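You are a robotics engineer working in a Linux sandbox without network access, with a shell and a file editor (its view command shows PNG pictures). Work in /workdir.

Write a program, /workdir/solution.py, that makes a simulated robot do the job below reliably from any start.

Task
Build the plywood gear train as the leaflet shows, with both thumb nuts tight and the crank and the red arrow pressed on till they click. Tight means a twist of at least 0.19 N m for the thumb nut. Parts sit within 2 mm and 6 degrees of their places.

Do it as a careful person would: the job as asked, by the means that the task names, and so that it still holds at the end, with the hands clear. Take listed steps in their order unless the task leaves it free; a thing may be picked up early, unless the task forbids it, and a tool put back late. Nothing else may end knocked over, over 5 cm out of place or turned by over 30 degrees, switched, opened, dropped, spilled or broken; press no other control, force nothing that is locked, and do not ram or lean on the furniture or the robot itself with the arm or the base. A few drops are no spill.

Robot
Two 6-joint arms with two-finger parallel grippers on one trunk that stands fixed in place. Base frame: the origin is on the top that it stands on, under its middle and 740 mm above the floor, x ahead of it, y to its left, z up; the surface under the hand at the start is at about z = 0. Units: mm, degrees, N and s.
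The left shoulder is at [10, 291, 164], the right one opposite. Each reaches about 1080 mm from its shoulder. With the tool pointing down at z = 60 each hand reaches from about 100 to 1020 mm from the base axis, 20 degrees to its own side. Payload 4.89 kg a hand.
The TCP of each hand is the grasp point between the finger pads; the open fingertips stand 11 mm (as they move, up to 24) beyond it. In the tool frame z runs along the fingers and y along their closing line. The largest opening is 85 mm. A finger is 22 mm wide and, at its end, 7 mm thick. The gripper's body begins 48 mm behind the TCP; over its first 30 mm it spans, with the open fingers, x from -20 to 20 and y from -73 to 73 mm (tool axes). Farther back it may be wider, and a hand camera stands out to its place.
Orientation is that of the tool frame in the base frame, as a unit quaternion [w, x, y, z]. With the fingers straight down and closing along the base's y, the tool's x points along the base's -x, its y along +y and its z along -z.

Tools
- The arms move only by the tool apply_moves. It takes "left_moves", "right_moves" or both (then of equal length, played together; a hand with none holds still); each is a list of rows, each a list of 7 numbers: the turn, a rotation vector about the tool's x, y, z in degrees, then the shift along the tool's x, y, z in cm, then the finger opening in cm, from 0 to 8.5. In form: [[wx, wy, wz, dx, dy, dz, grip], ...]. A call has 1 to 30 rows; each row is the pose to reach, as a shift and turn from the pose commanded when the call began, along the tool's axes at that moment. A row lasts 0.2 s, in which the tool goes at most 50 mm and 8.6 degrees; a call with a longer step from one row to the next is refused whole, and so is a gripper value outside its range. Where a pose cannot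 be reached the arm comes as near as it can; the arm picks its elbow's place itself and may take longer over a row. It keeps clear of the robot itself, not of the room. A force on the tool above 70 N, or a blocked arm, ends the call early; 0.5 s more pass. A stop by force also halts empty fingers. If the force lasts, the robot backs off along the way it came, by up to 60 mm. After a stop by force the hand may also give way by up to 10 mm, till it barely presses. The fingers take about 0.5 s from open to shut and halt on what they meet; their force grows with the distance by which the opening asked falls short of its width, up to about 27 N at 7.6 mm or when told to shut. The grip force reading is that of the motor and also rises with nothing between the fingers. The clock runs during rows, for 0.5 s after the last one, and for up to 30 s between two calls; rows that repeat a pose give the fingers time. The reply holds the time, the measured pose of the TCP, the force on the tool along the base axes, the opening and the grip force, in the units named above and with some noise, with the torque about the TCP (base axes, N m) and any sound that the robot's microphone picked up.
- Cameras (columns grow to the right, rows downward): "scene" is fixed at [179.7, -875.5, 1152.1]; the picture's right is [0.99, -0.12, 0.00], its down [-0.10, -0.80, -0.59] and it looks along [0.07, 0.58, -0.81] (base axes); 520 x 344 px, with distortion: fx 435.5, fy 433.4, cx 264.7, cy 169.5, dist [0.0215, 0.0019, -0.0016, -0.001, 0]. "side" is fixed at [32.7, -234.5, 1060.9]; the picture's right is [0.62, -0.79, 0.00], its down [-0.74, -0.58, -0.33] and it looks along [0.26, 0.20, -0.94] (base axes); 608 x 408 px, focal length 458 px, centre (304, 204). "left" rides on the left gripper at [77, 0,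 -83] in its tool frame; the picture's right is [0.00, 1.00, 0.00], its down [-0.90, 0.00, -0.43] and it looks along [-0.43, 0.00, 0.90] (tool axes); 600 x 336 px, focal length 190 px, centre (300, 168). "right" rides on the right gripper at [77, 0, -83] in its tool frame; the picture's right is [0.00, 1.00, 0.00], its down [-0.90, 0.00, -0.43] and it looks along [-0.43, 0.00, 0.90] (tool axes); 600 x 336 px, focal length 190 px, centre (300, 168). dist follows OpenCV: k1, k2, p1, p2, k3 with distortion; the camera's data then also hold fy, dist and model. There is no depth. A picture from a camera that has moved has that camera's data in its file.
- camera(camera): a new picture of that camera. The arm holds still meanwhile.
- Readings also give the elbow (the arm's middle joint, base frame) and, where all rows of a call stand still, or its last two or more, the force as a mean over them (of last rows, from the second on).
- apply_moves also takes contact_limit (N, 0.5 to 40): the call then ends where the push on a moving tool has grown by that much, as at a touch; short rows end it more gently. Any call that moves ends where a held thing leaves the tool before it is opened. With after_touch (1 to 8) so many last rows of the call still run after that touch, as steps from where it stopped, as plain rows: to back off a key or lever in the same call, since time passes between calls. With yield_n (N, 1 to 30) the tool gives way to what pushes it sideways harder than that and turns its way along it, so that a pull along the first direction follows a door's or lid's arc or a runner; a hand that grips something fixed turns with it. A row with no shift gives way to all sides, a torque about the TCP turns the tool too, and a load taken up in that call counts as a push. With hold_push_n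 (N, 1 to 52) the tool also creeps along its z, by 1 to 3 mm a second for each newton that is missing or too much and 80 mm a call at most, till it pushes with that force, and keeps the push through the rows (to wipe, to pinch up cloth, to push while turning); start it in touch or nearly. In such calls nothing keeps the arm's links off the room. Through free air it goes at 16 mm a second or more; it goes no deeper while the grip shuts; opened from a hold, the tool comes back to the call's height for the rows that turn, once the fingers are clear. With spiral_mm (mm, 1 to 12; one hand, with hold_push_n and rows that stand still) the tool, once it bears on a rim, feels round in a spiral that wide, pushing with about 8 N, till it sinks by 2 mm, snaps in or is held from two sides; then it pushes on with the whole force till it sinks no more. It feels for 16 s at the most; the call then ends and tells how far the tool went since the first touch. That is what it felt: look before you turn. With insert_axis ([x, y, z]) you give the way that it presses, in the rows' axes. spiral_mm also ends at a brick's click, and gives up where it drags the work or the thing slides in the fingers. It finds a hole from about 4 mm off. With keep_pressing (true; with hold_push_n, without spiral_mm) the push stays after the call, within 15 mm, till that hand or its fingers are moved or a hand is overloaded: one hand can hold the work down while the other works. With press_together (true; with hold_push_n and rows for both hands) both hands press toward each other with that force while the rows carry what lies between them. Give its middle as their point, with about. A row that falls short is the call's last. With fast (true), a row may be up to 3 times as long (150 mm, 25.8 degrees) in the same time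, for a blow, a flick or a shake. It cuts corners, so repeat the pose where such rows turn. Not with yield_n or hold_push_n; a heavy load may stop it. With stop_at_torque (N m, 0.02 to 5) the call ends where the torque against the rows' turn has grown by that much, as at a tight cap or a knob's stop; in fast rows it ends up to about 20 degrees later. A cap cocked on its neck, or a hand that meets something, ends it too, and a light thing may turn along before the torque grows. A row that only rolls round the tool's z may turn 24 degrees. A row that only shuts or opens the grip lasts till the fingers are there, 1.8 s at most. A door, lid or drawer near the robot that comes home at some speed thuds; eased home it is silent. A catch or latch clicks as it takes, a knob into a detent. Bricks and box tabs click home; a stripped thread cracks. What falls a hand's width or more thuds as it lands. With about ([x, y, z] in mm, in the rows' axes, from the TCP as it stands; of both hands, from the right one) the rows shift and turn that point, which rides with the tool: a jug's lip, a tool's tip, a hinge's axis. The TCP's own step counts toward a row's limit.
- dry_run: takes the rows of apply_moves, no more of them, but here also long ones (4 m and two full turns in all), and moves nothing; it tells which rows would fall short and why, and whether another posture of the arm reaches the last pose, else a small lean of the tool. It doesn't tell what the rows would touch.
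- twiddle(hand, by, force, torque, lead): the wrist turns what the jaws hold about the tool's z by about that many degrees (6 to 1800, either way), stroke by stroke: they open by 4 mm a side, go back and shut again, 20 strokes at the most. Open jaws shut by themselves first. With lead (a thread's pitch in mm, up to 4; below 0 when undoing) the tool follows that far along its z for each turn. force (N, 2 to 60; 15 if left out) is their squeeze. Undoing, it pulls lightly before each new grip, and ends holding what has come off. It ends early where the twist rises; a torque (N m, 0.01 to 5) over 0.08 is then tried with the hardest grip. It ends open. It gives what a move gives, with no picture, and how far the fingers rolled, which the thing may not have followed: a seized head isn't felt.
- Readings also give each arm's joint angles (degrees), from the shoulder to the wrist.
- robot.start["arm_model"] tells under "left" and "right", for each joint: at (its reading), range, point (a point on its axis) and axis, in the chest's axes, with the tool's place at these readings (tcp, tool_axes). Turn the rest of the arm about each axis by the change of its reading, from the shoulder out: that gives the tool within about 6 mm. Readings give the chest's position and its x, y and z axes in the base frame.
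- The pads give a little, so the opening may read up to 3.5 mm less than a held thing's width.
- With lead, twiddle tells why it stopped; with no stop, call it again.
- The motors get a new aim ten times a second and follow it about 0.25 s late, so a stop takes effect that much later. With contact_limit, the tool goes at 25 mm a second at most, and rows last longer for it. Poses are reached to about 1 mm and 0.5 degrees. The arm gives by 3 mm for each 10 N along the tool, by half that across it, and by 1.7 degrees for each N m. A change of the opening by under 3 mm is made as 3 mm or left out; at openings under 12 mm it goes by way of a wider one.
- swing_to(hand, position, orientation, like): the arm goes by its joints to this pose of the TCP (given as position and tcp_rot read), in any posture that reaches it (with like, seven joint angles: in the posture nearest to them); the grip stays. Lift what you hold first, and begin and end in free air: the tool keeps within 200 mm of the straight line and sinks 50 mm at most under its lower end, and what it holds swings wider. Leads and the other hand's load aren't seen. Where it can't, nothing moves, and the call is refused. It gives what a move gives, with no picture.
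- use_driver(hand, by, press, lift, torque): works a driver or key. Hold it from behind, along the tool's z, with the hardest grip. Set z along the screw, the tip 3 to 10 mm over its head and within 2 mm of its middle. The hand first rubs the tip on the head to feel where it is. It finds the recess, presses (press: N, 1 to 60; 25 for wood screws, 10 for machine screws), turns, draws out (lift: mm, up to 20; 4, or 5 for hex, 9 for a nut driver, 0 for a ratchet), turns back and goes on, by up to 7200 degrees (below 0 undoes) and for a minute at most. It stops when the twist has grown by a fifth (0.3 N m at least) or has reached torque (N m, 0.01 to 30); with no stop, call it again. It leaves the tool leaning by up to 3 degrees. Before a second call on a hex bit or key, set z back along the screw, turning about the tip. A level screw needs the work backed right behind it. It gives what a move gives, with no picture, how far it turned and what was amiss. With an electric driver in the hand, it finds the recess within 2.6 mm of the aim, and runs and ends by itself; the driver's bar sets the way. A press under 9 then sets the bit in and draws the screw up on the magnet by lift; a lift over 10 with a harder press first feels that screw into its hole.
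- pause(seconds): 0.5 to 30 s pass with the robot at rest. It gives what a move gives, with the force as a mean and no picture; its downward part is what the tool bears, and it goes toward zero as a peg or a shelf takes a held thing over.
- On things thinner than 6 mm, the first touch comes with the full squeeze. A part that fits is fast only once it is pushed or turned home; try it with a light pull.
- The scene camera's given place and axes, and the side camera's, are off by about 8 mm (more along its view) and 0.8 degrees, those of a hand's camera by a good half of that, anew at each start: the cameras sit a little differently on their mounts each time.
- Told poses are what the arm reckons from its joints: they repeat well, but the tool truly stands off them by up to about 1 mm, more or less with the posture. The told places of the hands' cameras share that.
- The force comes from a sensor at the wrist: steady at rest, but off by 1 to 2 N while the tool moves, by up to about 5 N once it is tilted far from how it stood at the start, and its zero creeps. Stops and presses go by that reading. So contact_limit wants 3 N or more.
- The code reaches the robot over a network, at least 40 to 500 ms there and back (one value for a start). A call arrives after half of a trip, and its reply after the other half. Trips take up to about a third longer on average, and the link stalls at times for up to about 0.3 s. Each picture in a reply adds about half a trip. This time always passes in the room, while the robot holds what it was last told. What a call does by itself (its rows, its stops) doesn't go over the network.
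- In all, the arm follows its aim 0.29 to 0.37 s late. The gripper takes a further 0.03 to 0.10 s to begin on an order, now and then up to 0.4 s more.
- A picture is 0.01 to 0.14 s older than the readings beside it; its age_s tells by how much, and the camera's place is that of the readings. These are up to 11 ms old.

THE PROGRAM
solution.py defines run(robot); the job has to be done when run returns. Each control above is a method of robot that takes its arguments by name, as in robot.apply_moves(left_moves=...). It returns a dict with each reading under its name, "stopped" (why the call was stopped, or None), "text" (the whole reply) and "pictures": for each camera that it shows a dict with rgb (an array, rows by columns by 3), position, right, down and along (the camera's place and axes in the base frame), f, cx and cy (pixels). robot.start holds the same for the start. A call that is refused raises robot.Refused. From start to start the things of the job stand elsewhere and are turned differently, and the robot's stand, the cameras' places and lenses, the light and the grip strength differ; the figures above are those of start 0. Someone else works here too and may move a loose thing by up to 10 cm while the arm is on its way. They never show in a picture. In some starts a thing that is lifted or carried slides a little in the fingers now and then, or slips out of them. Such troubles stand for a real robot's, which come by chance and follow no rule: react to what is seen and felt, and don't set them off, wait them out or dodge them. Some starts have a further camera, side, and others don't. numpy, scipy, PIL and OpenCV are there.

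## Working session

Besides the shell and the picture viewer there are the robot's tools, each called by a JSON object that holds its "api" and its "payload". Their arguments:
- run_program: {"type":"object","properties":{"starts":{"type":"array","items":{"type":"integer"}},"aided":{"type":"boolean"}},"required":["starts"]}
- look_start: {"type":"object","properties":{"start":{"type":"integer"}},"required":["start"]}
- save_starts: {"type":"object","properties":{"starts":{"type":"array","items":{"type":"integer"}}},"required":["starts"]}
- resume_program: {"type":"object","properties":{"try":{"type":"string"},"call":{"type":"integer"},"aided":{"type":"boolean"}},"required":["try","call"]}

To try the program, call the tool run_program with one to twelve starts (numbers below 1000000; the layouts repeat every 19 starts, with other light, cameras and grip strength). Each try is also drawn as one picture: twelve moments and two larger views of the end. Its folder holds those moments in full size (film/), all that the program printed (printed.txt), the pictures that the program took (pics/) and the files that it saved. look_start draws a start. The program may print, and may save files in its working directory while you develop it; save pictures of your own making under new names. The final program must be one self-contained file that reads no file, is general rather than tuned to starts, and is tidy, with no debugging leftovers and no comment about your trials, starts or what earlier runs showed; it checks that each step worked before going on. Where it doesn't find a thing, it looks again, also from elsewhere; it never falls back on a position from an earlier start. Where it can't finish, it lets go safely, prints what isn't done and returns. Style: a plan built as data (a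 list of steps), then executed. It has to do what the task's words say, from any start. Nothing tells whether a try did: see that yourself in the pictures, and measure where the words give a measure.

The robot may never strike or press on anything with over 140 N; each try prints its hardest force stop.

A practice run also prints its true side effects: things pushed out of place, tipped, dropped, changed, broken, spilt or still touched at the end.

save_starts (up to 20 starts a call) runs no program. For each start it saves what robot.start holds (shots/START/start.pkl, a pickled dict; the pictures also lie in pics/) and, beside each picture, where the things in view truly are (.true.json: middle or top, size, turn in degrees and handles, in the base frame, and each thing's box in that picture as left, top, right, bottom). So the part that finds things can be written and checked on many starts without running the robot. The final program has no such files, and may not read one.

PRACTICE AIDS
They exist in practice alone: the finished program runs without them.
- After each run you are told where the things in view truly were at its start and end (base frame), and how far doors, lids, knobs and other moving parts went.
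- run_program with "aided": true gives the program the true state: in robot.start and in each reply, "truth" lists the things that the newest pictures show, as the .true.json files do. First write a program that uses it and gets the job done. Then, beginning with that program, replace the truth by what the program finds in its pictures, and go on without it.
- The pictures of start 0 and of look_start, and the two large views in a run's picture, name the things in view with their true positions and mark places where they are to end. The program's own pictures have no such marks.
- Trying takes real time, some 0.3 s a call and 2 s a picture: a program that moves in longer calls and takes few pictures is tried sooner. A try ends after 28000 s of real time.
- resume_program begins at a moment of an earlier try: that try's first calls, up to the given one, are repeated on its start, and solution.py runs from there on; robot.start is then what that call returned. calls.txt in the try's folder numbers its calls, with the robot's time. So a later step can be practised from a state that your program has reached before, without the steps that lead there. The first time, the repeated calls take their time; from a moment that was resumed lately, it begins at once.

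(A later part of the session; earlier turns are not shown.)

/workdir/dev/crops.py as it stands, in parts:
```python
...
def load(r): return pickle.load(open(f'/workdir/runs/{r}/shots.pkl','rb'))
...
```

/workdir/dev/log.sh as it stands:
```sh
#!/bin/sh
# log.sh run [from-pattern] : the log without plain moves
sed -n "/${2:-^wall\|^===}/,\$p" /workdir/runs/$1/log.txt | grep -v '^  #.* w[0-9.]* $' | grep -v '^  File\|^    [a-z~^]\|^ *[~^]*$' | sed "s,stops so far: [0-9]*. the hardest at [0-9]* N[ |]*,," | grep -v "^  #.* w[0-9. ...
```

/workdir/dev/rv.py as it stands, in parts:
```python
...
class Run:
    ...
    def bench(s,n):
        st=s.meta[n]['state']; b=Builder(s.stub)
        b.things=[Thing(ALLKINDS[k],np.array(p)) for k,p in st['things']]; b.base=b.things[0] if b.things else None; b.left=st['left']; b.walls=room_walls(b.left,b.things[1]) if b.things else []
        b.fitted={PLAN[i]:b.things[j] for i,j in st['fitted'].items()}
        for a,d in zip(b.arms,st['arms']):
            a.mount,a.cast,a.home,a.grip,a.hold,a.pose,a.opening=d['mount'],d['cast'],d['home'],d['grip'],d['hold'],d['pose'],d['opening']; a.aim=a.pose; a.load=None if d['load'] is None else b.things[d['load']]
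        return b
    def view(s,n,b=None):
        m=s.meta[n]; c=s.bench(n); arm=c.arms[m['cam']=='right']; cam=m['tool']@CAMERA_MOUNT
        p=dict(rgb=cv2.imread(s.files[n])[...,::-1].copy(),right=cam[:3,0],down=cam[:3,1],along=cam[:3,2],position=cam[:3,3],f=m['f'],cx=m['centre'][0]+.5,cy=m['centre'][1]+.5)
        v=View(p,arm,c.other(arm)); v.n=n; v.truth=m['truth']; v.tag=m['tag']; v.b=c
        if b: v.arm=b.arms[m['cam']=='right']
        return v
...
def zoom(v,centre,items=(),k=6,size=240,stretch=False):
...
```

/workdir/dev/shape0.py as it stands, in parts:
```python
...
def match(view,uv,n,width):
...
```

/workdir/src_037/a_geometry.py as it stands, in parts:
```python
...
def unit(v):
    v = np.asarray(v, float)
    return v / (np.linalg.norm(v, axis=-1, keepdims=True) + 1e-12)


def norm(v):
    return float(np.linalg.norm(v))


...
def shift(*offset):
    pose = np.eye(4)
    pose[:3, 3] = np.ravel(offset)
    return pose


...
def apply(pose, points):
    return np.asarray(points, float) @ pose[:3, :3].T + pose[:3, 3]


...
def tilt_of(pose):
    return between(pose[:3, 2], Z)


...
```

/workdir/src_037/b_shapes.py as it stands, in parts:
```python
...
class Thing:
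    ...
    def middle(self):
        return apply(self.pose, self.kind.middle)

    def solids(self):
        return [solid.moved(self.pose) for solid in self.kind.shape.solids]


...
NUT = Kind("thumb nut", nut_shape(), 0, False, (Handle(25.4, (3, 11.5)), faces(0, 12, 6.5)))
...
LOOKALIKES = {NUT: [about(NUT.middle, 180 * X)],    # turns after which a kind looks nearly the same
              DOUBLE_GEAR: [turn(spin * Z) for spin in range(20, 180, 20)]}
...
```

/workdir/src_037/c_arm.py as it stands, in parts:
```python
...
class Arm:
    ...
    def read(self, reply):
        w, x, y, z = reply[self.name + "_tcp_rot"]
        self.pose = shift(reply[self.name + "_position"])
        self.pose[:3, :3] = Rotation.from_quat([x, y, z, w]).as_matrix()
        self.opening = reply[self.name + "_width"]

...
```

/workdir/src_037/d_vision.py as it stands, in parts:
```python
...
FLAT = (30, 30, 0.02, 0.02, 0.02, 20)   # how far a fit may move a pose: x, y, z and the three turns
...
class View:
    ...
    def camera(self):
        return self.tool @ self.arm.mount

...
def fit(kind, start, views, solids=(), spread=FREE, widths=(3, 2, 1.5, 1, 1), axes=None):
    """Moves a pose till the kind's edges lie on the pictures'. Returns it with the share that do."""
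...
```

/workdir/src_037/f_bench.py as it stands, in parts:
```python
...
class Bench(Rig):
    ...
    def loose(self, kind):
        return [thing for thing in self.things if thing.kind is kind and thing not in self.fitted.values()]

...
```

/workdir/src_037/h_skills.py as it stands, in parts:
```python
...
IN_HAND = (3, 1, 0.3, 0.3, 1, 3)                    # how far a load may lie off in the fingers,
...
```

```bash
cd /workdir; cat src/g_grasps.py
```

```text
# ----------------------------------------------------------------------------
# Choosing a grasp that serves both where a part lies and where it is to go.
# ----------------------------------------------------------------------------

APPROACH = 90.0     # a hand stops this far before a part, to look
SPARE = 1.4         # the least room for the fingertips
GOOD_GRASP = 1.1    # a part with no grasp of this worth is first set down elsewhere
SLACKS = ((13, 17), (8, 8), (5, 5))     # how much wider than a part the fingers come, and for how much there is room
RELEASE = 10.0      # the fingers open by this much to let go
DROPS = (0, 3, 9)   # how far above the table a part may be let go


@functools.cache
def grasps(kind, handle):
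    """Tool poses in the kind's frame in which the pads bear on the handle, how well they do, and a number
    that those of one direction share. They are sorted by that number, the best first."""
    tip, (low, high) = tip_reach(handle.width), handle.zone
    axis = np.outer(np.linspace(low, high, 60), Z)
    levels = [(low + high) / 2] if high - low < 24 else np.arange(low + 10, high - 5, 10)
    tools, worth, groups = [], [], []
    for pitch, level, depth, aside in itertools.product(range(-180, 180, 10), levels,
                                                        (1, 2, 3, 4.5, 6, 9, 13), range(-15, 16, 3)):
        tool = pointing_down(level * Z, 90, pitch) @ shift(aside, 0, depth - tip)
        x, _, z = apply(inverse(tool), axis).T
        bearing = ((np.abs(x) < 10.2) & (z < tip - 1.2) & (z > tip - 36)).mean() * (high - low)
        if bearing > 2.5:
            tools.append(tool)
            worth.append(min(bearing, 22) / min(high - low, 22) + depth / 100 - abs(aside) / 40)
            groups.append(pitch)
    found = []
    for closing in handle.closings:
        turned = handle.frame @ turn(closing * Z) @ np.array(tools)
        free = solid_gaps(placed(turned, hand_balls(handle.width + 4)), kind.shape.solids, table=False) > 0.9
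        found.append((turned[free], np.array(worth)[free], np.array(groups)[free] + 360 * closing))
    tools, worth, groups = map(np.concatenate, zip(*found))
    order = np.lexsort((-worth, groups))
    return tools[order], worth[order], groups[order]


def ranks(groups):
    """The place of each of these sorted numbers among its equals."""
    return np.arange(len(groups)) - np.searchsorted(groups, groups)


def settling_turns(kind, tilt):
    """Turns with that tilt from which the kind falls upright when it is let go."""
    volumes = [solid.half.prod() for solid in kind.shape.solids]
    hull = kind.hull - np.average([solid.pose[:3, 3] for solid in kind.shape.solids], 0, volumes)
    turns = []
    for way in range(0, 360 if tilt else 1, 45):
        heights = [-apply(turn(angle * toward(way)), hull)[:, 2].min() for angle in (tilt + 5, tilt + 6)]
        if not tilt or heights[1] > heights[0]:
            turns += [turn(yaw * Z) @ turn(tilt * toward(way)) for yaw in range(0, 360, 30 if tilt else 15)]
    turns += [pose @ turn(180 * X) for pose in turns if kind.reversible]
    return np.reshape(turns, (-1, 4, 4))[:, :3, :3]


def lean_of(tools):
    return np.degrees(np.arccos(np.clip(-tools[..., 2, 2], -1, 1)))


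def backed(tools, distance, upward=False):
    """The tool poses drawn back: straight up, or between that and their own axes."""
    tools = tools.copy()
    tools[..., :3, 3] += distance * (Z if upward else unit(Z - tools[..., :3, 2]))
    return tools


def unlike(tools, others, least):
    """Which tool poses differ from each of the others by that much; a radian counts as much as 100 mm."""
    apart = np.abs(tools[:, None] - np.reshape(others, (-1, 4, 4))).max(2) @ (1, 1, 1, 0.01)
    return (apart > least).all(1)


@dataclass
class Picks:
    """Grasps by which an arm can take a part by one handle, coming with the fingers that far open."""
    arm: Arm
    width: float
    opening: float
    grasps: np.ndarray
    worth: np.ndarray
    drops: tuple


@dataclass
class Move:
    """A way to take a part and a pose to bring it to."""
    arm: Arm
    width: float
    opening: float
    grasp: np.ndarray
    goal: np.ndarray
    worth: float
    direct: bool = False    # whether the goal is the part's seat
    via: np.ndarray = None  # the tool's pose from which it goes straight to the part


class Planner(Bench):
    """Works out how to take parts, and where to set them down between two grasps."""

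    def __init__(self, robot):
        super().__init__(robot)
        self.daring = 0     # how much nearer than usual a hand may come to its own arm
        self.barred = []    # tool poses that a hand has not been able to get to

    def room(self, arm, tools, shut, opening, solids, own=(), upward=False):
        """How much room the hand has on its way to each pose and as it shuts there; 0 if too little."""
        room = np.where((lean_of(tools) < 72) & unlike(tools, self.barred, 0.06), 6.0, 0)
        stages = [(0, shut, solids)] + [(back, opening, [*solids, *own]) for back in (0, APPROACH, 6, 16, 30, 55)]
        for back, width, obstacles in stages:
            left = np.flatnonzero(room)
            if len(left):
                poses = backed(tools[left], back, upward)
                if width == opening and back in (0, APPROACH, 30):
                    gaps = self.gaps(arm, poses, width, obstacles, NO_LOAD, self.daring * (back < APPROACH))
                else:
                    gaps = solid_gaps(placed(poses, hand_balls(width)), obstacles)
                room[left] = np.where(gaps < SPARE, 0, np.minimum(room[left], gaps + 2.5 * (back == 0)))
        return room

    def picks(self, arm, part, thorough=False):
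        """The ways for the arm to take the part as it lies, with the fingers wide open first.
        A thorough search tries every handle, every grasp, a still narrower opening and a higher release."""
        solids = near(self.solids(part), part.middle, 450)
        floor = Search([], self.others(part)).floor(None, part.middle[None])[0]
        handles, slacks = (part.kind.handles, SLACKS) if thorough else (part.kind.handles[:1], SLACKS[:2])
        for slack, handle in itertools.product(slacks, handles):
            grasp, worth, groups = grasps(part.kind, handle)
            tools, (opening, widest) = part.pose @ grasp, np.add(handle.width, slack)
            tips = tools[:, 2, 3] + tools[:, 2, 2] * tip_reach(handle.width)
            tips -= np.abs(tools[:, 2, :2]) @ (11, handle.width / 2 + 7)
            keep = np.flatnonzero((lean_of(tools) < 72) & (tips > floor + SPARE))
            keep = keep if thorough else keep[np.isin(ranks(groups[keep]), (0, 1, 3, 7))]
            keep = keep[unlike(tools[keep], self.failed, 0.35)]
            room, upward = np.zeros(len(tools)), self.on_base(part)
            for some in np.array_split(keep, 1 + len(keep) // 1000):
                room[some] = self.room(arm, tools[some], handle.width, widest, solids, part.solids(), upward)
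            keep = np.flatnonzero(room)
            keep = keep[ranks(groups[keep]) < 4]
            if len(keep):
                worth = worth[keep] - (lean_of(tools[keep]) / 60) ** 2 + room[keep] / 10
                yield Picks(arm, handle.width, opening, grasp[keep], worth, DROPS if thorough else DROPS[:2])

    def options(self, arm, part, thorough):
        """The picks; those of a thorough search are sorted by their worth and their room."""
        options = list(self.picks(arm, part, thorough))
        if thorough:
            options.sort(key=lambda picks: picks.width - picks.opening - 20 * picks.worth.max())
        return options

    def best_pair(self, part, picks, goals, worth):
        """The best of the picks and goals that go together, given the worth of each pair; or None."""
        solids, best = self.solids(part), None
        order = np.argsort(-worth, axis=None)[:min(3000, np.isfinite(worth).sum())]
        for first in range(0, len(order), 300):
            i, j = np.unravel_index(order[first:first + 300], worth.shape)
            if best and worth[i[0], j[0]] + 0.6 < best.worth + 0.15:
                break
            tools = goals[j] @ picks.grasps[i]
            room = self.room(picks.arm, tools, picks.width, picks.width + RELEASE, solids, upward=True)
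            total = np.where(room > 0, worth[i, j] + room / 10, -np.inf)
            k = total.argmax()
            if room[k] and (not best or total[k] > best.worth):
                best = Move(picks.arm, picks.width, picks.opening, picks.grasps[i[k]], goals[j[k]], total[k])
        return best

    def direct_move(self, arm, part, seat):
        """The best way to bring the part to its seat in one grasp, or None."""
        goals = seat @ part.kind.twins
        for picks in self.picks(arm, part):
            tools = goals[None, :, :3, :3] @ picks.grasps[:, None, :3, :3]
            lean, askew = lean_of(tools), np.abs(tools[..., 1] @ seat[:3, 0])
            worth = np.where(lean < 46, picks.worth[:, None] - (lean / 50) ** 2 - 0.4 * askew, -np.inf)
            move = self.best_pair(part, picks, goals, worth)
            if move:
                move.direct = True
                return move
        return None

    def free_spots(self, arm, part):
        """Level places with room for the part, the handiest first."""
        grid = np.array([(x, arm.side * y, 0.0) for y in range(60, 520, 15) for x in range(200, 480, 15)])
        search = Search([], self.others(part))
        reach = part.kind.radius
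        floors = search.floor(part.kind, grid[:, None] + np.column_stack([circle(reach + 12), np.zeros(24)]))
        grid[:, 2] = floors[:, 0]
        room = np.min([np.where(solid.top > grid[:, 2] + 0.1, solid.distance(grid + 8 * Z), np.inf)
                       for solid in self.solids(part)], 0) - reach
        cost = np.linalg.norm((grid - arm.front - 30 * X)[:, :2], axis=1) / 10 - np.minimum(room, 60)
        cost[(np.ptp(floors, axis=1) > 0) | (room < 18)] = np.inf
        spots = []
        for k in np.argsort(cost)[:np.isfinite(cost).sum()]:
            if len(spots) < 5 and all(norm(grid[k] - spot) > 50 for spot in spots):
                spots.append(grid[k])
        return spots

    def setting_down(self, part, options, turn_sets, before):
        """For each set of turns in order: the best way to set the part down in one of them, before that arm."""
        kind, search = part.kind, Search([], self.others(part))
        spots = self.free_spots(before, part) if options else []
        for turns in turn_sets:
            for drop, picks, spot in itertools.product(DROPS, options, spots if len(turns) else ()):
                tools = turns[None] @ picks.grasps[:, None, :3, :3]
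                lean, rolled = lean_of(tools), np.abs(tools[..., 2, 1])
                allowed = (lean < 66) & (rolled < 0.4) & (drop in picks.drops)
                goals = shift(drop * Z) @ search.resting(kind, turns, kind.middle, spot[:2])
                worth = np.where(allowed, picks.worth[:, None] - (lean / 60) ** 2, -np.inf)
                move = self.best_pair(part, picks, goals, worth)
                if move:
                    yield move
                    break

    def righting_move(self, arm, part, thorough=False, before=None):
        """A way to set the part down upright, or so nearly that it settles upright; or None."""
        turn_sets = (settling_turns(part.kind, tilt) for tilt in (0, 15, 30, 45, 60, 68))
        return next(self.setting_down(part, self.options(arm, part, thorough), turn_sets, before or arm), None)

    def clearing_moves(self, arm, part, thorough=False):
        """Ways to set the part down in the open, as it lies or on its side."""
        stances = [part.pose[None], turn(90 * X) @ part.kind.twins][:1 + (not part.kind.period)]
        turn_sets = [(turn(yaw * Z) @ stance)[:, :3, :3] for stance in stances for yaw in range(0, 360, 30)]
        return self.setting_down(part, self.options(arm, part, thorough), turn_sets, arm)

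    def preparing_move(self, arm, part, thorough=False):
        """A way to set the part down so that it can then be righted, or None."""
        lying = part.pose
        for move in self.clearing_moves(arm, part, thorough):
            part.pose = move.goal
            helps = self.righting_move(arm, part, thorough)
            part.pose = lying
            if helps:
                return move
        return None

    def prospect(self, part, move, seat):
        """The worth of the best way to the seat once the part has been set down by that move."""
        lying, part.pose = part.pose, Search([], self.others(part)).settled(part.kind, move.goal)
        moves = [self.direct_move(arm, part, seat) for arm in self.arms]
        part.pose = lying
        return max(move.worth if move else -np.inf for move in moves)

    def best_move(self, part, seat):
        """The best way to bring the part to its seat, or else to a place from where it can be; or None."""
        arm, other = self.arms_by_distance(part.middle)
        direct = self.direct_move(arm, part, seat) or self.direct_move(other, part, seat)
        worth, can_right = direct.worth if direct else -np.inf, False
        if worth > GOOD_GRASP:
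            return direct
        for taker, before in ((arm, arm), (other, other), (arm, other))[:2 if direct else 3]:
            interim = self.righting_move(taker, part, before=before)
            can_right |= interim is not None
            if interim and interim.worth > worth and self.prospect(part, interim, seat) > worth + 0.1:
                return interim
        return direct if direct or can_right else self.preparing_move(arm, part)

    def moves(self, part, seat):
        """Moves, or None, from ever wider searches: with the hand closer to its own arm, by any handle,
        and at last to any place in the open."""
        for self.daring in (0, 3, 6, 9, 12):
            yield self.best_move(part, seat)
        arms = self.arms_by_distance(part.middle)
        for search, self.daring, arm in itertools.product((self.righting_move, self.preparing_move), (0, 9), arms):
            yield search(arm, part, True)
        for arm in arms:
            moves = list(self.clearing_moves(arm, part, True))
            yield random.choice(moves or [None])

    def choose_move(self, part, seat):
        for move in filter(None, self.moves(part, seat)):
            return move
        raise Trouble(f"neither hand can take the {part.kind.name} where it lies")
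```

```bash
cd /workdir; sh dev/log.sh 038_start265 '^=== step 10' 300 | grep -v 'felt\|base sup' | head -60; grep -h 'round . thumb' runs/03[4-8]_start*/log.txt | sed 's/.*yaw [-0-9.]* tilt \([0-9.]*\) ~err.* tilt \([0-9]*\)/\1 \2/' | awk '{a=int(($1+45)/90);b=int(($2+45)/90);c[a" "b]++}END{for(k in c)print k,c[k]}'
```

```text
=== step 10 the thumb nut tight on the second post call 344 clock 769.2
 spot 347 0.79 thumb nut c[ 207.82 -391.09    6.  ] yaw -118.4 tilt 0.0 ~err[-0.2 -0.1 -0. ] yaw -168 tilt 0
 round 4 thumb nut c[ 208.17 -391.08    6.  ] yaw -118.1 tilt 180.0 ~err[ 0.2 -0.1 -0. ] yaw -168 tilt 0
   sups walk_round [0.54, 0.59] 
 move right interim lean 50/40 worth 0.07 width 25 open 38 daring 0 goal [ 320.   -249.     31.62] tilt 90
  #361 dry_run every row is in reach
   sups seize [0.45, 0.5] 
 load 367 sup 0.46 d [-0.1 -0.2  1.7] [ 0.1  1.5 -0.1] thumb nut c[ 320.06 -256.09  119.67] yaw 91.7 tilt 91.7 ~err[ 0.1 -1.1 -1.3] yaw 0 tilt 90
 spot 373 0.37 thumb nut c[ 254.95 -352.53   29.98] yaw 177.6 tilt 110.6 ~err[-67.1 -98.5   1. ] yaw 0 tilt 90
 spot 376 0.34 thumb nut c[ 391.57 -308.34   28.27] yaw -32.0 tilt 60.1 ~err[ 69.6 -54.3  -0.7] yaw 0 tilt 90
 spot 379 0.33 thumb nut c[ 391.95 -308.44   26.99] yaw -30.8 tilt 60.5 ~err[ 69.9 -54.4  -2. ] yaw 0 tilt 90
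 spot 388 0.07 thumb nut c[ 391.95 -308.44   26.99] yaw -30.8 tilt 60.5 ~err[ 69.9 -54.4  -2. ] yaw 0 tilt 90
 round 0 thumb nut c[ 391.95 -308.44   26.99] yaw -30.8 tilt 60.5 ~err[ 69.9 -54.4  -2. ] yaw 0 tilt 90
TROUBLE #388 the thumb nut is no longer where it was
the thumb nut tight on the second post: the thumb nut is no longer where it was
 hanging 0.02 [329.45  44.28  60.55] yaw 99 tilt 0.1
 stock [('base', [285.0, -59.0, 37.0]), ('leaflet', [614.0, -39.0, 131.0]), ('gear board', [320.0, 240.0, 8.0]), ('bridge board', [336.0, -355.0, 15.0]), ('arrow', [289.0, -553.0, 6.0]), ('crank', [331.0, -355.0, 27.0]), ('thumb nut', [322.0, -254.0, 29.0])]
 spot 454 0.29 thumb nut c[ 322.46 -254.26   28.6 ] yaw -0.7 tilt 90.5 ~err[ 0.5 -0.3 -0.4] yaw 0 tilt 90
 spot 457 0.27 thumb nut c[ 322.46 -254.26   28.6 ] yaw -0.7 tilt 90.5 ~err[ 0.5 -0.3 -0.4] yaw 0 tilt 90
 spot 461 0.37 thumb nut c[ 322.42 -254.33   28.67] yaw 0.4 tilt 91.4 ~err[ 0.4 -0.3 -0.3] yaw 0 tilt 90
 spot 464 0.49 thumb nut c[ 322.53 -254.11   28.97] yaw 179.6 tilt 89.9 ~err[ 0.5 -0.1 -0. ] yaw 0 tilt 90
 spot 473 0.49 thumb nut c[ 322.42 -254.37   28.87] yaw 179.3 tilt 89.4 ~err[ 0.4 -0.4 -0.1] yaw 0 tilt 90
 round 4 thumb nut c[ 322.42 -254.41   28.94] yaw 179.7 tilt 89.9 ~err[ 0.4 -0.4 -0.1] yaw 0 tilt 90
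   sups walk_round [0.4, 0.17] 
 move right interim lean 30/60 worth 0.49 width 25 open 38 daring 0 goal [ 320.   -255.     19.02] tilt 0
  #478 dry_run every row is in reach
   sups seize [0.5, 0.43] 
 load 484 sup 0.53 d [ 0.5 -0.1  0.1] [-0.  -0.5 -0. ] thumb nut c[ 319.74 -254.38  115.7 ] yaw -165.1 tilt 0.4 ~err[-0.3 -0.4  0.7] yaw 101 tilt 0
  #485 1042s  r30 contact=4 p[ 331.3 -266.6   37.2] F[0.8 1.6 2. ] T[-0.13 -0.07  0.18] w26.0 stopped in row 30 (right hand): TOUCH
 spot 490 0.61 thumb nut c[ 319.88 -255.12   22.02] yaw -165.0 tilt 0.0 ~err[-0.1 -0.1  0. ] yaw 100 tilt 0
 round 4 thumb nut c[ 319.79 -255.05   22.02] yaw -163.3 tilt 0.0 ~err[-0.2 -0.   0. ] yaw 100 tilt 0
   sups walk_round [0.44, 0.21] 
 move right direct lean 0/0 worth 1.95 width 25 open 38 daring 0 goal [329.63  43.93  62.  ] tilt 0
  #504 dry_run every row is in reach
   sups seize [0.51, 0.44] 
 load 510 sup 0.36 d [-0.6 -0.2  0. ] [0.  0.1 0.1] thumb nut c[329.37  43.36 113.29] yaw -23.4 tilt 0.3 ~err[0.4 0.4 0.3] yaw -119 tilt 0
 load 513 sup 0.37 d [ 0.4 -0.2  0. ] [-0.  -0.3  0.1] thumb nut c[329.66  44.7   86.68] yaw -23.4 tilt 0.1 ~err[-0.3  0.7 -0.3] yaw -124 tilt 0
  #514 1088s  r5 contact=8.0 p[330.3  44.2  94. ] F[0.6 1.  0.9] T[-0.08  0.04 -0.01] w25.3 stopped in row 5 (right hand): TOUCH
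 onpin 517 5.8 thumb nut c[330.28  44.08  73.75] yaw -23.0 tilt 0.2 ~err[ 0.3  0.1 -0.2] yaw -125 tilt 0
   sups find_on_pin [0.16, 0.38, 0.38, 0.28] 
 onpin 523 5.7 thumb nut c[330.16  43.95  73.68] yaw -23.2 tilt 0.1 ~err[ 0.2 -0.  -0.3] yaw -125 tilt 0
   sups find_on_pin [0.37, 0.48, 0.48, 0.47] 
  #525 1175s twiddle r0 hand=right by=1440.0 torque=0.27 lead=1.0 p[329.6  44.3  91.3] F[0.5 0.4 0.1] T[-0.07  0.05 -0.02] w38.5 fingers rolled: 1210.0 | strokes: 7
  #526 1237s twiddle r0 hand=right by=928.02 torque=0.27 lead=1.0 p[329.4  44.4  88.8] F[ 0.3  0.8 -0.1] T[-0.11  0.03 -0.04] w38.5 fingers rolled: 910.0 | strokes: 6
  #527 1259s twiddle r0 hand=right by=360.0 torque=0.27 lead=1.0 p[329.1  44.4  88.4] F[ 0.3  1.  -0.2] T[-0.13  0.04 -0.02] w38.5 fingers rolled: 38.0 | strokes: 2 | stopped: the twist at the wrist rose to the torque asked for
 onpin 529 0.2 thumb nut c[329.23  44.23  68.2 ] yaw -23.1 tilt 0.1 ~err[0.2 0.2 0.2] yaw -135 tilt 0
   sups find_on_pin [0.35, 0.32, 0.13, 0.12] 
 done None local [-0.04 -0.06  0.2 ] spin 0.2 thumb nut c[329.23  44.23  68.2 ] yaw -23.1 tilt 0.1 ~err[0.2 0.2 0.2] yaw -135 tilt 0
=== step 11 the arrow pressed on the output gear call 530 clock 1262.2
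 shaft 541 output gear c[309.88  -0.    65.34] yaw -111.5 tilt 0.1 ~err[-0.1 -0.   0.3] yaw 69 tilt 0
   sups   [0.18, 0.16, 0.17, 0.17, 0.27, 0.19, 0.16, 0.18, 0.2]
 spot 546 0.66 arrow c[ 289.34 -552.74    6.  ] yaw -14.3 tilt 0.0 ~err[ 0.3  0.3 -0. ] yaw -15 tilt 0
 move right direct lean 0/0 worth 1.47 width 22 open 35 daring 0 goal [309.78   0.04  79.8 ] tilt 0
  #551 dry_run every row is in reach
   sups seize [0.46, 0.46] 
 load 557 sup 0.4 d [ 0.2 -0.3  0. ] [-0.  -0.1 -1.6] arrow c[320.59  -3.35 113.16] yaw 70.2 tilt 0.2 ~err[-0.4 -0.3 -0.8] yaw 70 tilt 2
 load 560 sup 0.44 d [ 0. -0.  0.] [-0.  -0.1 -0.1] arrow c[320.52  -4.7  102.95] yaw 68.9 tilt 0.3 ~err[-0.5 -0.7 -1.1] yaw 69 tilt 2
  #561 1325s  r6 contact=8.0 p[311.2   1.  114.2] F[-0.2  0.7  1.7] T[-0.12  0.04 -0.02] w22.0 stopped in row 6 (right hand): TOUCH
  #562 1329s  r3 hold_pu=8 spiral_=4 insert_=[-0.01  0.01  1.  ] p[310.9   0.2 104.7] F[0.3 1.1 1.7] T[-0.14 -0.01 -0.01] w22.0 the right tool went since the first touch: [-0.5, -0.3, -9.4] | heard: snap | stopped in row 3 (right hand): it sank and bears again, or is held from two sides
 onpin 569 0.7 arrow c[320.59  -4.41  86.52] yaw 66.2 tilt 0.1 ~err[ 0.6 -0.4  0.5] yaw 66 tilt 0
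1 0 1
1 1 20
2 0 2
2 2 20
0 0 103
0 1 3
```

```bash
cd /workdir; python - <<'EOF'
import glob,re
rows=[]
for f in sorted(glob.glob('runs/03[3-8]_start*/log.txt')):
    L=open(f).read().split('\n')
    for i,l in enumerate(L):
        m=re.match(r' round (\d) thumb nut c\[(.*?)\].*tilt ([\d.]+) ~err.* tilt (\d+)',l)
        if m and 'sups walk_round' in L[i+1]:
            s=eval(re.search(r'\[.*?\]',L[i+1]).group(0))
            if len(s)!=2: continue
            b,t=float(m.group(3)),float(m.group(4))
            if t in(0,180):
                right=abs(b-t)<45; mg=abs(s[0]-s[1])*(1 if right else -1)
                rows.append((round(mg,2),t,max(s),f.split('/')[1],m.group(2)))
rows.sort()
for r in rows[:25]: print(r)
print(len(rows),sum(r[1]==180 for r in rows)); print([r[0] for r in rows if r[1]==180])
EOF
```

```text
(-0.07, 0.0, 0.65, '035_start227', ' 208.36 -391.67    6.  ')
(-0.05, 0.0, 0.59, '038_start265', ' 208.17 -391.08    6.  ')
(0.02, 0.0, 0.16, '034_start213', ' 322.12 -327.3     6.  ')
(0.04, 180.0, 0.46, '038_start269', ' 185.45 -319.72    6.  ')
(0.12, 0.0, 0.37, '035_start229', ' 441.09 -108.04    5.99')
(0.14, 0.0, 0.45, '034_start220', ' 396.05 -307.13    6.  ')
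(0.14, 0.0, 0.46, '038_start267', ' 440.22 -108.14    5.99')
(0.15, 180.0, 0.43, '038_start266', ' 239.93 -482.49    6.  ')
(0.15, 180.0, 0.48, '037_start247', ' 239.85 -482.32    6.  ')
(0.16, 0.0, 0.36, '037_start242', ' 292.13 -222.81   22.01')
(0.16, 0.0, 0.47, '034_start216', ' 390.68 -184.4     6.  ')
(0.17, 0.0, 0.36, '037_start256', ' 289.72 -194.33   22.01')
(0.17, 0.0, 0.61, '035_start234', ' 248.87 -535.64    6.  ')
(0.17, 180.0, 0.46, '034_start223', ' 189.98 -242.07    6.  ')
(0.18, 0.0, 0.43, '035_start227', ' 323.69 -275.03   22.01')
(0.18, 0.0, 0.44, '038_start261', ' 444.44 -267.86    6.  ')
(0.18, 0.0, 0.46, '038_start263', ' 431.1  -237.89    6.  ')
(0.18, 0.0, 0.51, '038_start269', ' 186.9  -312.42    6.  ')
(0.18, 180.0, 0.48, '034_start218', ' 198.56 -205.67    6.  ')
(0.18, 180.0, 0.48, '035_start228', ' 240.31 -482.51    6.  ')
(0.19, 0.0, 0.45, '034_start215', ' 249.67 -536.22    6.  ')
(0.19, 0.0, 0.48, '034_start212', ' 197.15 -156.74    6.  ')
(0.19, 0.0, 0.5, '034_start212', ' 187.72 -311.84    6.  ')
(0.19, 0.0, 0.5, '034_start221', ' 219.77 -185.36    6.  ')
(0.19, 0.0, 0.51, '034_start223', ' 445.33 -267.01    6.  ')
89 13
[0.04, 0.15, 0.15, 0.17, 0.18, 0.18, 0.2, 0.21, 0.21, 0.21, 0.21, 0.22, 0.23]
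```

```bash
cd /workdir; export OMP_NUM_THREADS=1 OPENBLAS_NUM_THREADS=1; cat > /tmp/n3.py <<'EOF'
exec(open('/workdir/dev/rv.py').read())
rows=[]
for name,lo,hi,c in (('038_start265',346,367,(208,-391)),('038_start269',0,0,(185,-319))):
    R=Run(name)
    if not lo:
        import re
        L=open(R.dir+'/log.txt').read(); lo=int(re.search(r'TROUBLE #(\d+)',L).group(1)); 
        ns=[n for n in R.meta if n>lo and R.meta[n]['tag'][-1]=='look_at' and 'walk_round' in R.meta[n]['tag']][:3]; lo=max(n for n in R.meta if n<ns[0]); hi=min(n for n in R.meta if n>ns[-1]+8)
    ns=[n for n in R.meta if lo<=n<=hi][:6]; print(ns,[R.meta[n]['tag'] for n in ns])
    b=R.bench(ns[4]); t=min((t for t in b.things if t.kind is NUT),key=lambda t:norm(t.middle[:2]-c))
    row=[]
    for n in ns:
        v=R.view(n); p=t.pose if not any(a.load for a in v.b.arms) else v.tool@v.arm.hold
        q=p@LOOKALIKES[NUT][0]; cc=apply(p,NUT.middle); k=5*norm(v.camera[:3,3]-cc)/150
        print(n,round(tilt_of(p)),[round(fit(NUT,x,[v],b.solids(t) if n!=ns[-1] else (),FLAT,(2,1.5,1,1))[1],2) for x in (p,q)])
        row.append(np.vstack([zoom(v,cc,[],k,200),zoom(v,cc,[(NUT,p)],k,200),zoom(v,cc,[(NUT,q)],k,200)]))
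    rows.append(np.hstack(row))
cv2.imwrite('/workdir/v/n1.png',np.vstack(rows))
EOF
python /tmp/n3.py
```

```text
[347, 350, 353, 356, 360, 367] [['put_on', 'locate', 'study', 'look_at'], ['walk_round', 'look_round', '<genexpr>', 'look_at'], ['walk_round', 'look_round', '<genexpr>', 'look_at'], ['walk_round', 'look_round', '<genexpr>', 'look_at'], ['attempt', 'put_on', 'take', 'seize'], ['carry_out', 'attempt', 'put_on', 'set_down']]
347 180 [0.64, 0.59]
350 180 [0.56, 0.57]
353 180 [0.64, 0.55]
356 180 [0.6, 0.52]
360 180 [0.45, 0.54]
367 90 [0.35, 0.4]
[371, 374, 377, 380, 385, 392] [['put_on', 'locate', 'study', 'look_at'], ['walk_round', 'look_round', '<genexpr>', 'look_at'], ['walk_round', 'look_round', '<genexpr>', 'look_at'], ['walk_round', 'look_round', '<genexpr>', 'look_at'], ['attempt', 'put_on', 'take', 'seize'], ['carry_out', 'attempt', 'put_on', 'set_down']]
371 180 [0.42, 0.47]
374 180 [0.43, 0.39]
377 180 [0.54, 0.48]
380 180 [0.48, 0.41]
385 180 [0.57, 0.58]
392 90 [0.35, 0.34]
```

View /workdir/v/n1.png

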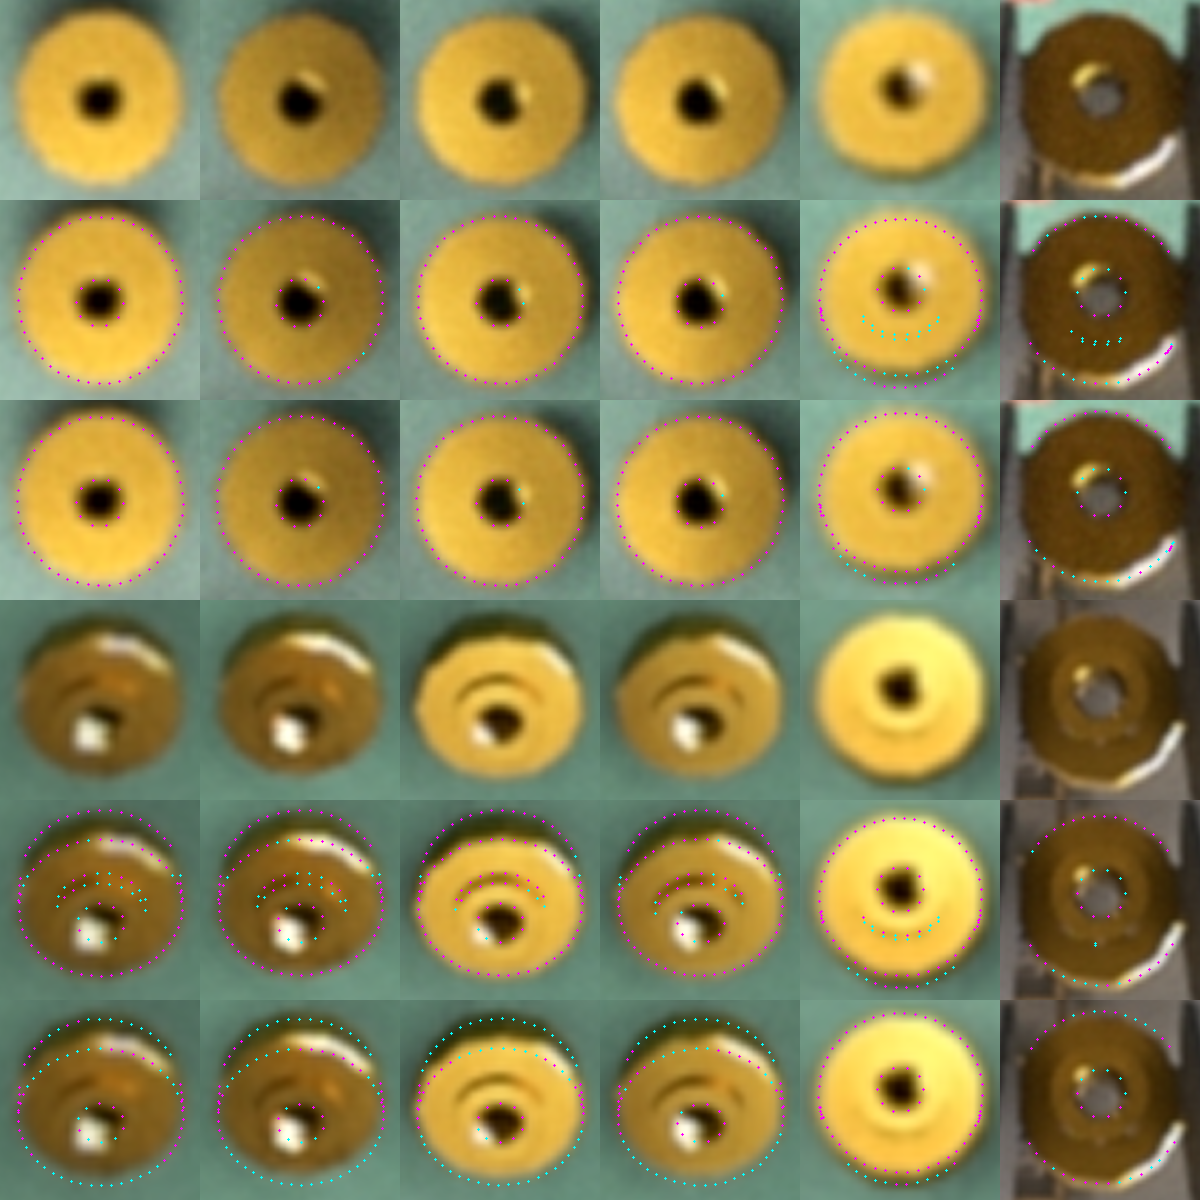

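```bash
cd /workdir; export OMP_NUM_THREADS=1 OPENBLAS_NUM_THREADS=1; cat > /tmp/n4.py <<'EOF'
exec(open('/workdir/dev/rv.py').read())
rows=[]
for d in sorted(glob.glob('/workdir/runs/03[78]_start*')):
    R=Run(os.path.basename(d))
    s9=R.d['states'][9]['call']; s11=R.d['states'][11]['call']
    for n,m in R.meta.items():
        if not s9<n<=s11: continue
        tag=m['tag']; kindof='round' if 'walk_round' in tag else 'study' if 'study' in tag else 'seize' if tag[-1]=='seize' else 'hand' if tag[-1]=='line_up' else None
        if not kindof: continue
        v=R.view(n); b=v.b
        if kindof=='hand':
            nn=min(k for k in R.meta if k>n); p=v.tool@v.arm.hold; t=v.arm.load
        else:
            nn=n if kindof=='seize' else min(k for k in R.meta if k>n and R.meta[k]['tag'][-1]=='seize'); b=R.bench(nn)
            L=b.loose(NUT); t=min(L,key=lambda t:norm(t.middle-R.meta[nn]['tool'][:3,3])); p=t.pose
        c=apply(p,NUT.middle); T=[u for u in v.truth if u['name']=='thumb nut' and norm(c-u['centre'])<4]
        if not T or 8<T[0]['tilt']<172: continue
        if abs(tilt_of(p)-T[0]['tilt'])>90: p=p@LOOKALIKES[NUT][0]
        ray=v.camera[:3,3]-c; ang=np.degrees(np.arccos(unit(ray)[2]))
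        if kindof=='hand': s=[fit(NUT,x,[v],(),IN_HAND,axes=v.tool@shift(apply(v.arm.hold,NUT.middle)))[1] for x in (p,p@LOOKALIKES[NUT][0])]
        else: s=[fit(NUT,x,[v],b.solids(t),FLAT,(2,1.5,1,1))[1] for x in (p,p@LOOKALIKES[NUT][0])]
        rows.append((kindof,round(ang),round(norm(ray)),T[0]['tilt'],round(s[0]-s[1],2),R.name,n))
pickle.dump(rows,open('/tmp/n4.pkl','wb'))
import collections
G=collections.defaultdict(list)
for r in rows: G[(r[0],r[1]//10*10,r[2]//40*40,int(r[3]>90))].append(r[4])
for k in sorted(G): print(k,len(G[k]),np.percentile(G[k],[0,10,50,100]).round(2))
EOF
python /tmp/n4.py; cat /tmp/cands.log | tail -3
```

```text
('hand', 20, 120, 0) 2 [0.15 0.15 0.15 0.15]
('hand', 30, 120, 0) 76 [0.04 0.13 0.2  0.32]
('hand', 40, 120, 0) 6 [0.14 0.16 0.22 0.25]
('hand', 50, 80, 0) 2 [0.22 0.22 0.22 0.22]
('hand', 50, 120, 0) 10 [0.13 0.13 0.18 0.35]
('round', 0, 160, 0) 4 [-0.08 -0.08 -0.05  0.01]
('round', 20, 120, 0) 2 [0.12 0.13 0.17 0.22]
('round', 30, 80, 0) 20 [0.13 0.14 0.19 0.27]
('round', 30, 80, 1) 3 [0.12 0.12 0.12 0.12]
('round', 30, 120, 0) 118 [0.07 0.16 0.2  0.28]
('round', 30, 120, 1) 21 [0.04 0.08 0.15 0.21]
('round', 30, 160, 0) 11 [0.12 0.14 0.18 0.22]
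('round', 30, 160, 1) 3 [0.04 0.04 0.06 0.07]
('seize', 10, 200, 0) 3 [0.06 0.06 0.08 0.08]
('seize', 10, 200, 1) 9 [-0.04 -0.02  0.    0.03]
('seize', 20, 200, 0) 42 [0.07 0.09 0.13 0.21]
('seize', 30, 160, 0) 4 [0.11 0.12 0.15 0.15]
('seize', 30, 200, 0) 2 [0.11 0.12 0.15 0.19]
('study', 0, 160, 0) 5 [-0.08 -0.08 -0.05  0.04]
('study', 0, 160, 1) 1 [0.09 0.09 0.09 0.09]
('study', 10, 160, 0) 41 [-0.01  0.04  0.08  0.17]
('study', 10, 160, 1) 7 [-0.04 -0.02  0.03  0.05]
('study', 10, 200, 0) 5 [0.1  0.12 0.16 0.18]
('study', 20, 160, 0) 1 [0.12 0.12 0.12 0.12]
('study', 20, 200, 1) 1 [-0.05 -0.05 -0.05 -0.05]
('study', 30, 160, 0) 2 [0.18 0.18 0.18 0.19]
('study', 30, 160, 1) 1 [-0.05 -0.05 -0.05 -0.05]
036_start93 0
038_start258 66
038_start259 70
```

```bash
cd /workdir; sleep 420; cat /tmp/cands.log | tail -3; cat > /tmp/c2.py <<'EOF'
import pickle,glob,numpy as np,collections
R=[r for f in sorted(glob.glob('/tmp/cands/*.pkl')) for r in pickle.load(open(f,'rb'))]
print(len(R))
for k in dict.fromkeys(r['kind'] for r in R):
    T={}
    for r in R:
        if r['kind']==k and r['err']<5 and r['mode']==0:
            key=(r['run'],tuple(np.round(r['c']/30)))
            if key not in T or r['sure']>T[key]['sure']: T[key]=r
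    T=sorted(T.values(),key=lambda r:r['sure']); F=sorted([r for r in R if r['kind']==k and r['err']>40],key=lambda r:-r['sure'])
    f=lambda r:'%s %s sure %.2f sup %.2f seen %.2f agree %.2f ring %.2f score %.2f tilt %.0f'%(r['run'][2:].replace('_start','/'),r['c'].round(),r['sure'],r['sup'],r['seen'],r['agree'],r['ring'],r['score'],r['tilt'])
    print('==',k,len(T),len(F))
    for r in T[:3]: print('  T',f(r))
    for r in F[:3]: print('  F',f(r))
EOF
python /tmp/c2.py
```

```text
038_start267 59
038_start268 59
038_start269 58
1579
== output gear 24 17
  T 8/258 [388. 303.  33.] sure 0.40 sup 0.32 seen 1.00 agree 0.84 ring 0.06 score 0.37 tilt 19
  T 8/269 [217. 302.  36.] sure 0.41 sup 0.32 seen 1.00 agree 0.83 ring 0.05 score 0.38 tilt 28
  T 8/267 [422. 195.  34.] sure 0.42 sup 0.34 seen 1.00 agree 0.83 ring 0.05 score 0.39 tilt 22
  F 8/264 [-36. 265.  38.] sure 0.01 sup 0.04 seen 0.44 agree 0.61 ring 0.31 score 0.01 tilt 57
  F 7/241 [ -15. -213.   25.] sure 0.00 sup 0.04 seen 0.26 agree 0.17 ring 0.09 score -0.11 tilt 0
  F 7/240 [  80. -304.   25.] sure -0.00 sup 0.06 seen 0.46 agree 0.06 ring 0.05 score -0.25 tilt 0
== double gear 49 274
  T 7/243 [180. 290.   7.] sure 0.63 sup 0.53 seen 1.00 agree 0.60 ring 0.02 score 0.31 tilt 0
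  T 8/258 [319. 384.  23.] sure 0.67 sup 0.42 seen 1.00 agree 0.89 ring 0.20 score 0.82 tilt 0
  T 7/241 [364. 399.  24.] sure 0.68 sup 0.43 seen 1.00 agree 0.90 ring 0.22 score 0.83 tilt 0
  F 8/263 [643. 297.  29.] sure 0.26 sup 0.24 seen 0.53 agree 0.92 ring 0.09 score 0.18 tilt 81
  F 8/265 [ 236. -228.   44.] sure 0.24 sup 0.21 seen 1.00 agree 0.68 ring 0.34 score 0.11 tilt 84
  F 7/242 [ 432. -722.   22.] sure 0.21 sup 0.21 seen 1.00 agree 0.72 ring 0.63 score 0.09 tilt 58
== drive pinion 24 123
  T 8/258 [413. 375.  34.] sure 0.46 sup 0.34 seen 1.00 agree 0.79 ring 0.02 score 0.40 tilt 0
  T 7/241 [438. 543.  34.] sure 0.50 sup 0.37 seen 1.00 agree 0.74 ring 0.01 score 0.42 tilt 0
  T 7/240 [381. 398.  34.] sure 0.50 sup 0.37 seen 1.00 agree 0.74 ring 0.05 score 0.44 tilt 0
  F 8/259 [ 224. -478.   23.] sure 0.20 sup 0.19 seen 1.00 agree 0.69 ring 0.35 score 0.13 tilt 85
  F 8/266 [ 268. -465.   42.] sure 0.20 sup 0.23 seen 0.76 agree 0.45 ring 0.35 score -0.01 tilt 75
  F 7/256 [ 262. -122.   25.] sure 0.19 sup 0.21 seen 1.00 agree 0.51 ring 0.31 score 0.05 tilt 85
== arrow 24 0
  T 8/265 [ 289. -553.    6.] sure 0.54 sup 0.40 seen 1.00 agree 0.65 ring 0.00 score 0.47 tilt 0
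  T 7/251 [206. -58.   6.] sure 0.55 sup 0.40 seen 1.00 agree 0.80 ring 0.01 score 0.53 tilt 0
  T 7/255 [ 299. -502.    6.] sure 0.57 sup 0.39 seen 1.00 agree 0.89 ring 0.01 score 0.63 tilt 0
== crank 24 190
  T 7/251 [ 292. -162.   27.] sure 0.58 sup 0.43 seen 1.00 agree 0.68 ring 0.01 score 0.51 tilt 0
  T 8/263 [ 297. -281.   27.] sure 0.59 sup 0.44 seen 1.00 agree 0.77 ring 0.01 score 0.51 tilt 0
  T 7/255 [ 308. -381.   27.] sure 0.60 sup 0.43 seen 1.00 agree 0.74 ring 0.01 score 0.56 tilt 0
  F 7/256 [ 380. -611.   11.] sure 0.23 sup 0.24 seen 0.93 agree 0.57 ring 0.37 score 0.08 tilt 67
  F 7/256 [ 279. -611.   12.] sure 0.23 sup 0.24 seen 0.80 agree 0.70 ring 0.45 score 0.08 tilt 68
  F 8/265 [ 325. -711.   11.] sure 0.21 sup 0.23 seen 0.76 agree 0.50 ring 0.31 score 0.05 tilt 67
== thumb nut 48 131
  T 7/240 [ 209. -426.   13.] sure 0.21 sup 0.19 seen 0.99 agree 0.67 ring 0.20 score 0.20 tilt 61
  T 8/259 [ 208. -426.   12.] sure 0.36 sup 0.29 seen 1.00 agree 0.73 ring 0.23 score 0.33 tilt 63
  T 7/243 [ 215. -165.   11.] sure 0.49 sup 0.39 seen 1.00 agree 0.85 ring 0.07 score 0.44 tilt 44
  F 8/265 [ 382. -207.   21.] sure 0.58 sup 0.52 seen 1.00 agree 0.46 ring 0.15 score 0.28 tilt 54
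  F 7/255 [ 333. -202.   21.] sure 0.43 sup 0.46 seen 1.00 agree 0.42 ring 0.15 score 0.21 tilt 55
  F 7/255 [ 334. -202.   21.] sure 0.42 sup 0.44 seen 1.00 agree 0.42 ring 0.15 score 0.21 tilt 55
== pillar sleeve 47 162
  T 8/269 [ 441. -333.   18.] sure 0.69 sup 0.49 seen 1.00 agree 0.72 ring 0.08 score 0.67 tilt 0
  T 8/261 [ 447. -436.   18.] sure 0.74 sup 0.51 seen 1.00 agree 0.81 ring 0.21 score 0.78 tilt 0
  T 7/240 [ 431. -357.   18.] sure 0.77 sup 0.50 seen 1.00 agree 0.72 ring 0.15 score 0.88 tilt 0
  F 7/247 [ 642. -276.   19.] sure 0.44 sup 0.59 seen 0.47 agree 0.40 ring 0.07 score 0.39 tilt 47
  F 7/241 [ 436. -709.   11.] sure 0.40 sup 0.33 seen 1.00 agree 0.47 ring 0.13 score 0.34 tilt 87
  F 8/265 [385. 247.  34.] sure 0.36 sup 0.30 seen 0.65 agree 0.69 ring 0.24 score 0.31 tilt 56
== short spacer 24 95
  T 8/261 [223. 242.  21.] sure 0.65 sup 0.47 seen 1.00 agree 0.84 ring 0.04 score 0.59 tilt 0
  T 7/251 [310. 519.  21.] sure 0.66 sup 0.46 seen 1.00 agree 0.75 ring 0.00 score 0.64 tilt 0
  T 7/241 [397. 297.  21.] sure 0.67 sup 0.47 seen 1.00 agree 0.78 ring 0.04 score 0.70 tilt 0
  F 8/265 [ 91. 493.  11.] sure 0.32 sup 0.33 seen 0.56 agree 0.45 ring 0.34 score 0.05 tilt 86
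  F 8/265 [ 91. 493.  11.] sure 0.30 sup 0.34 seen 0.47 agree 0.49 ring 0.34 score 0.06 tilt 86
  F 8/258 [619. 277.  11.] sure 0.18 sup 0.36 seen 0.71 agree 0.33 ring 0.21 score -0.01 tilt 55
== tall spacer 24 192
  T 7/249 [252. 367.  25.] sure 0.67 sup 0.46 seen 1.00 agree 0.65 ring 0.09 score 0.69 tilt 0
  T 7/241 [275. 386.  25.] sure 0.72 sup 0.51 seen 1.00 agree 0.70 ring 0.03 score 0.70 tilt 0
  T 7/240 [297. 275.  25.] sure 0.72 sup 0.49 seen 1.00 agree 0.69 ring 0.02 score 0.76 tilt 0
  F 8/266 [ 658. -272.   12.] sure 0.60 sup 0.55 seen 0.57 agree 0.67 ring 0.10 score 0.26 tilt 68
  F 7/247 [ 659. -273.   12.] sure 0.59 sup 0.54 seen 0.50 agree 0.76 ring 0.16 score 0.29 tilt 68
  F 7/255 [653. 191.  10.] sure 0.55 sup 0.50 seen 0.85 agree 0.62 ring 0.10 score 0.25 tilt 88
```

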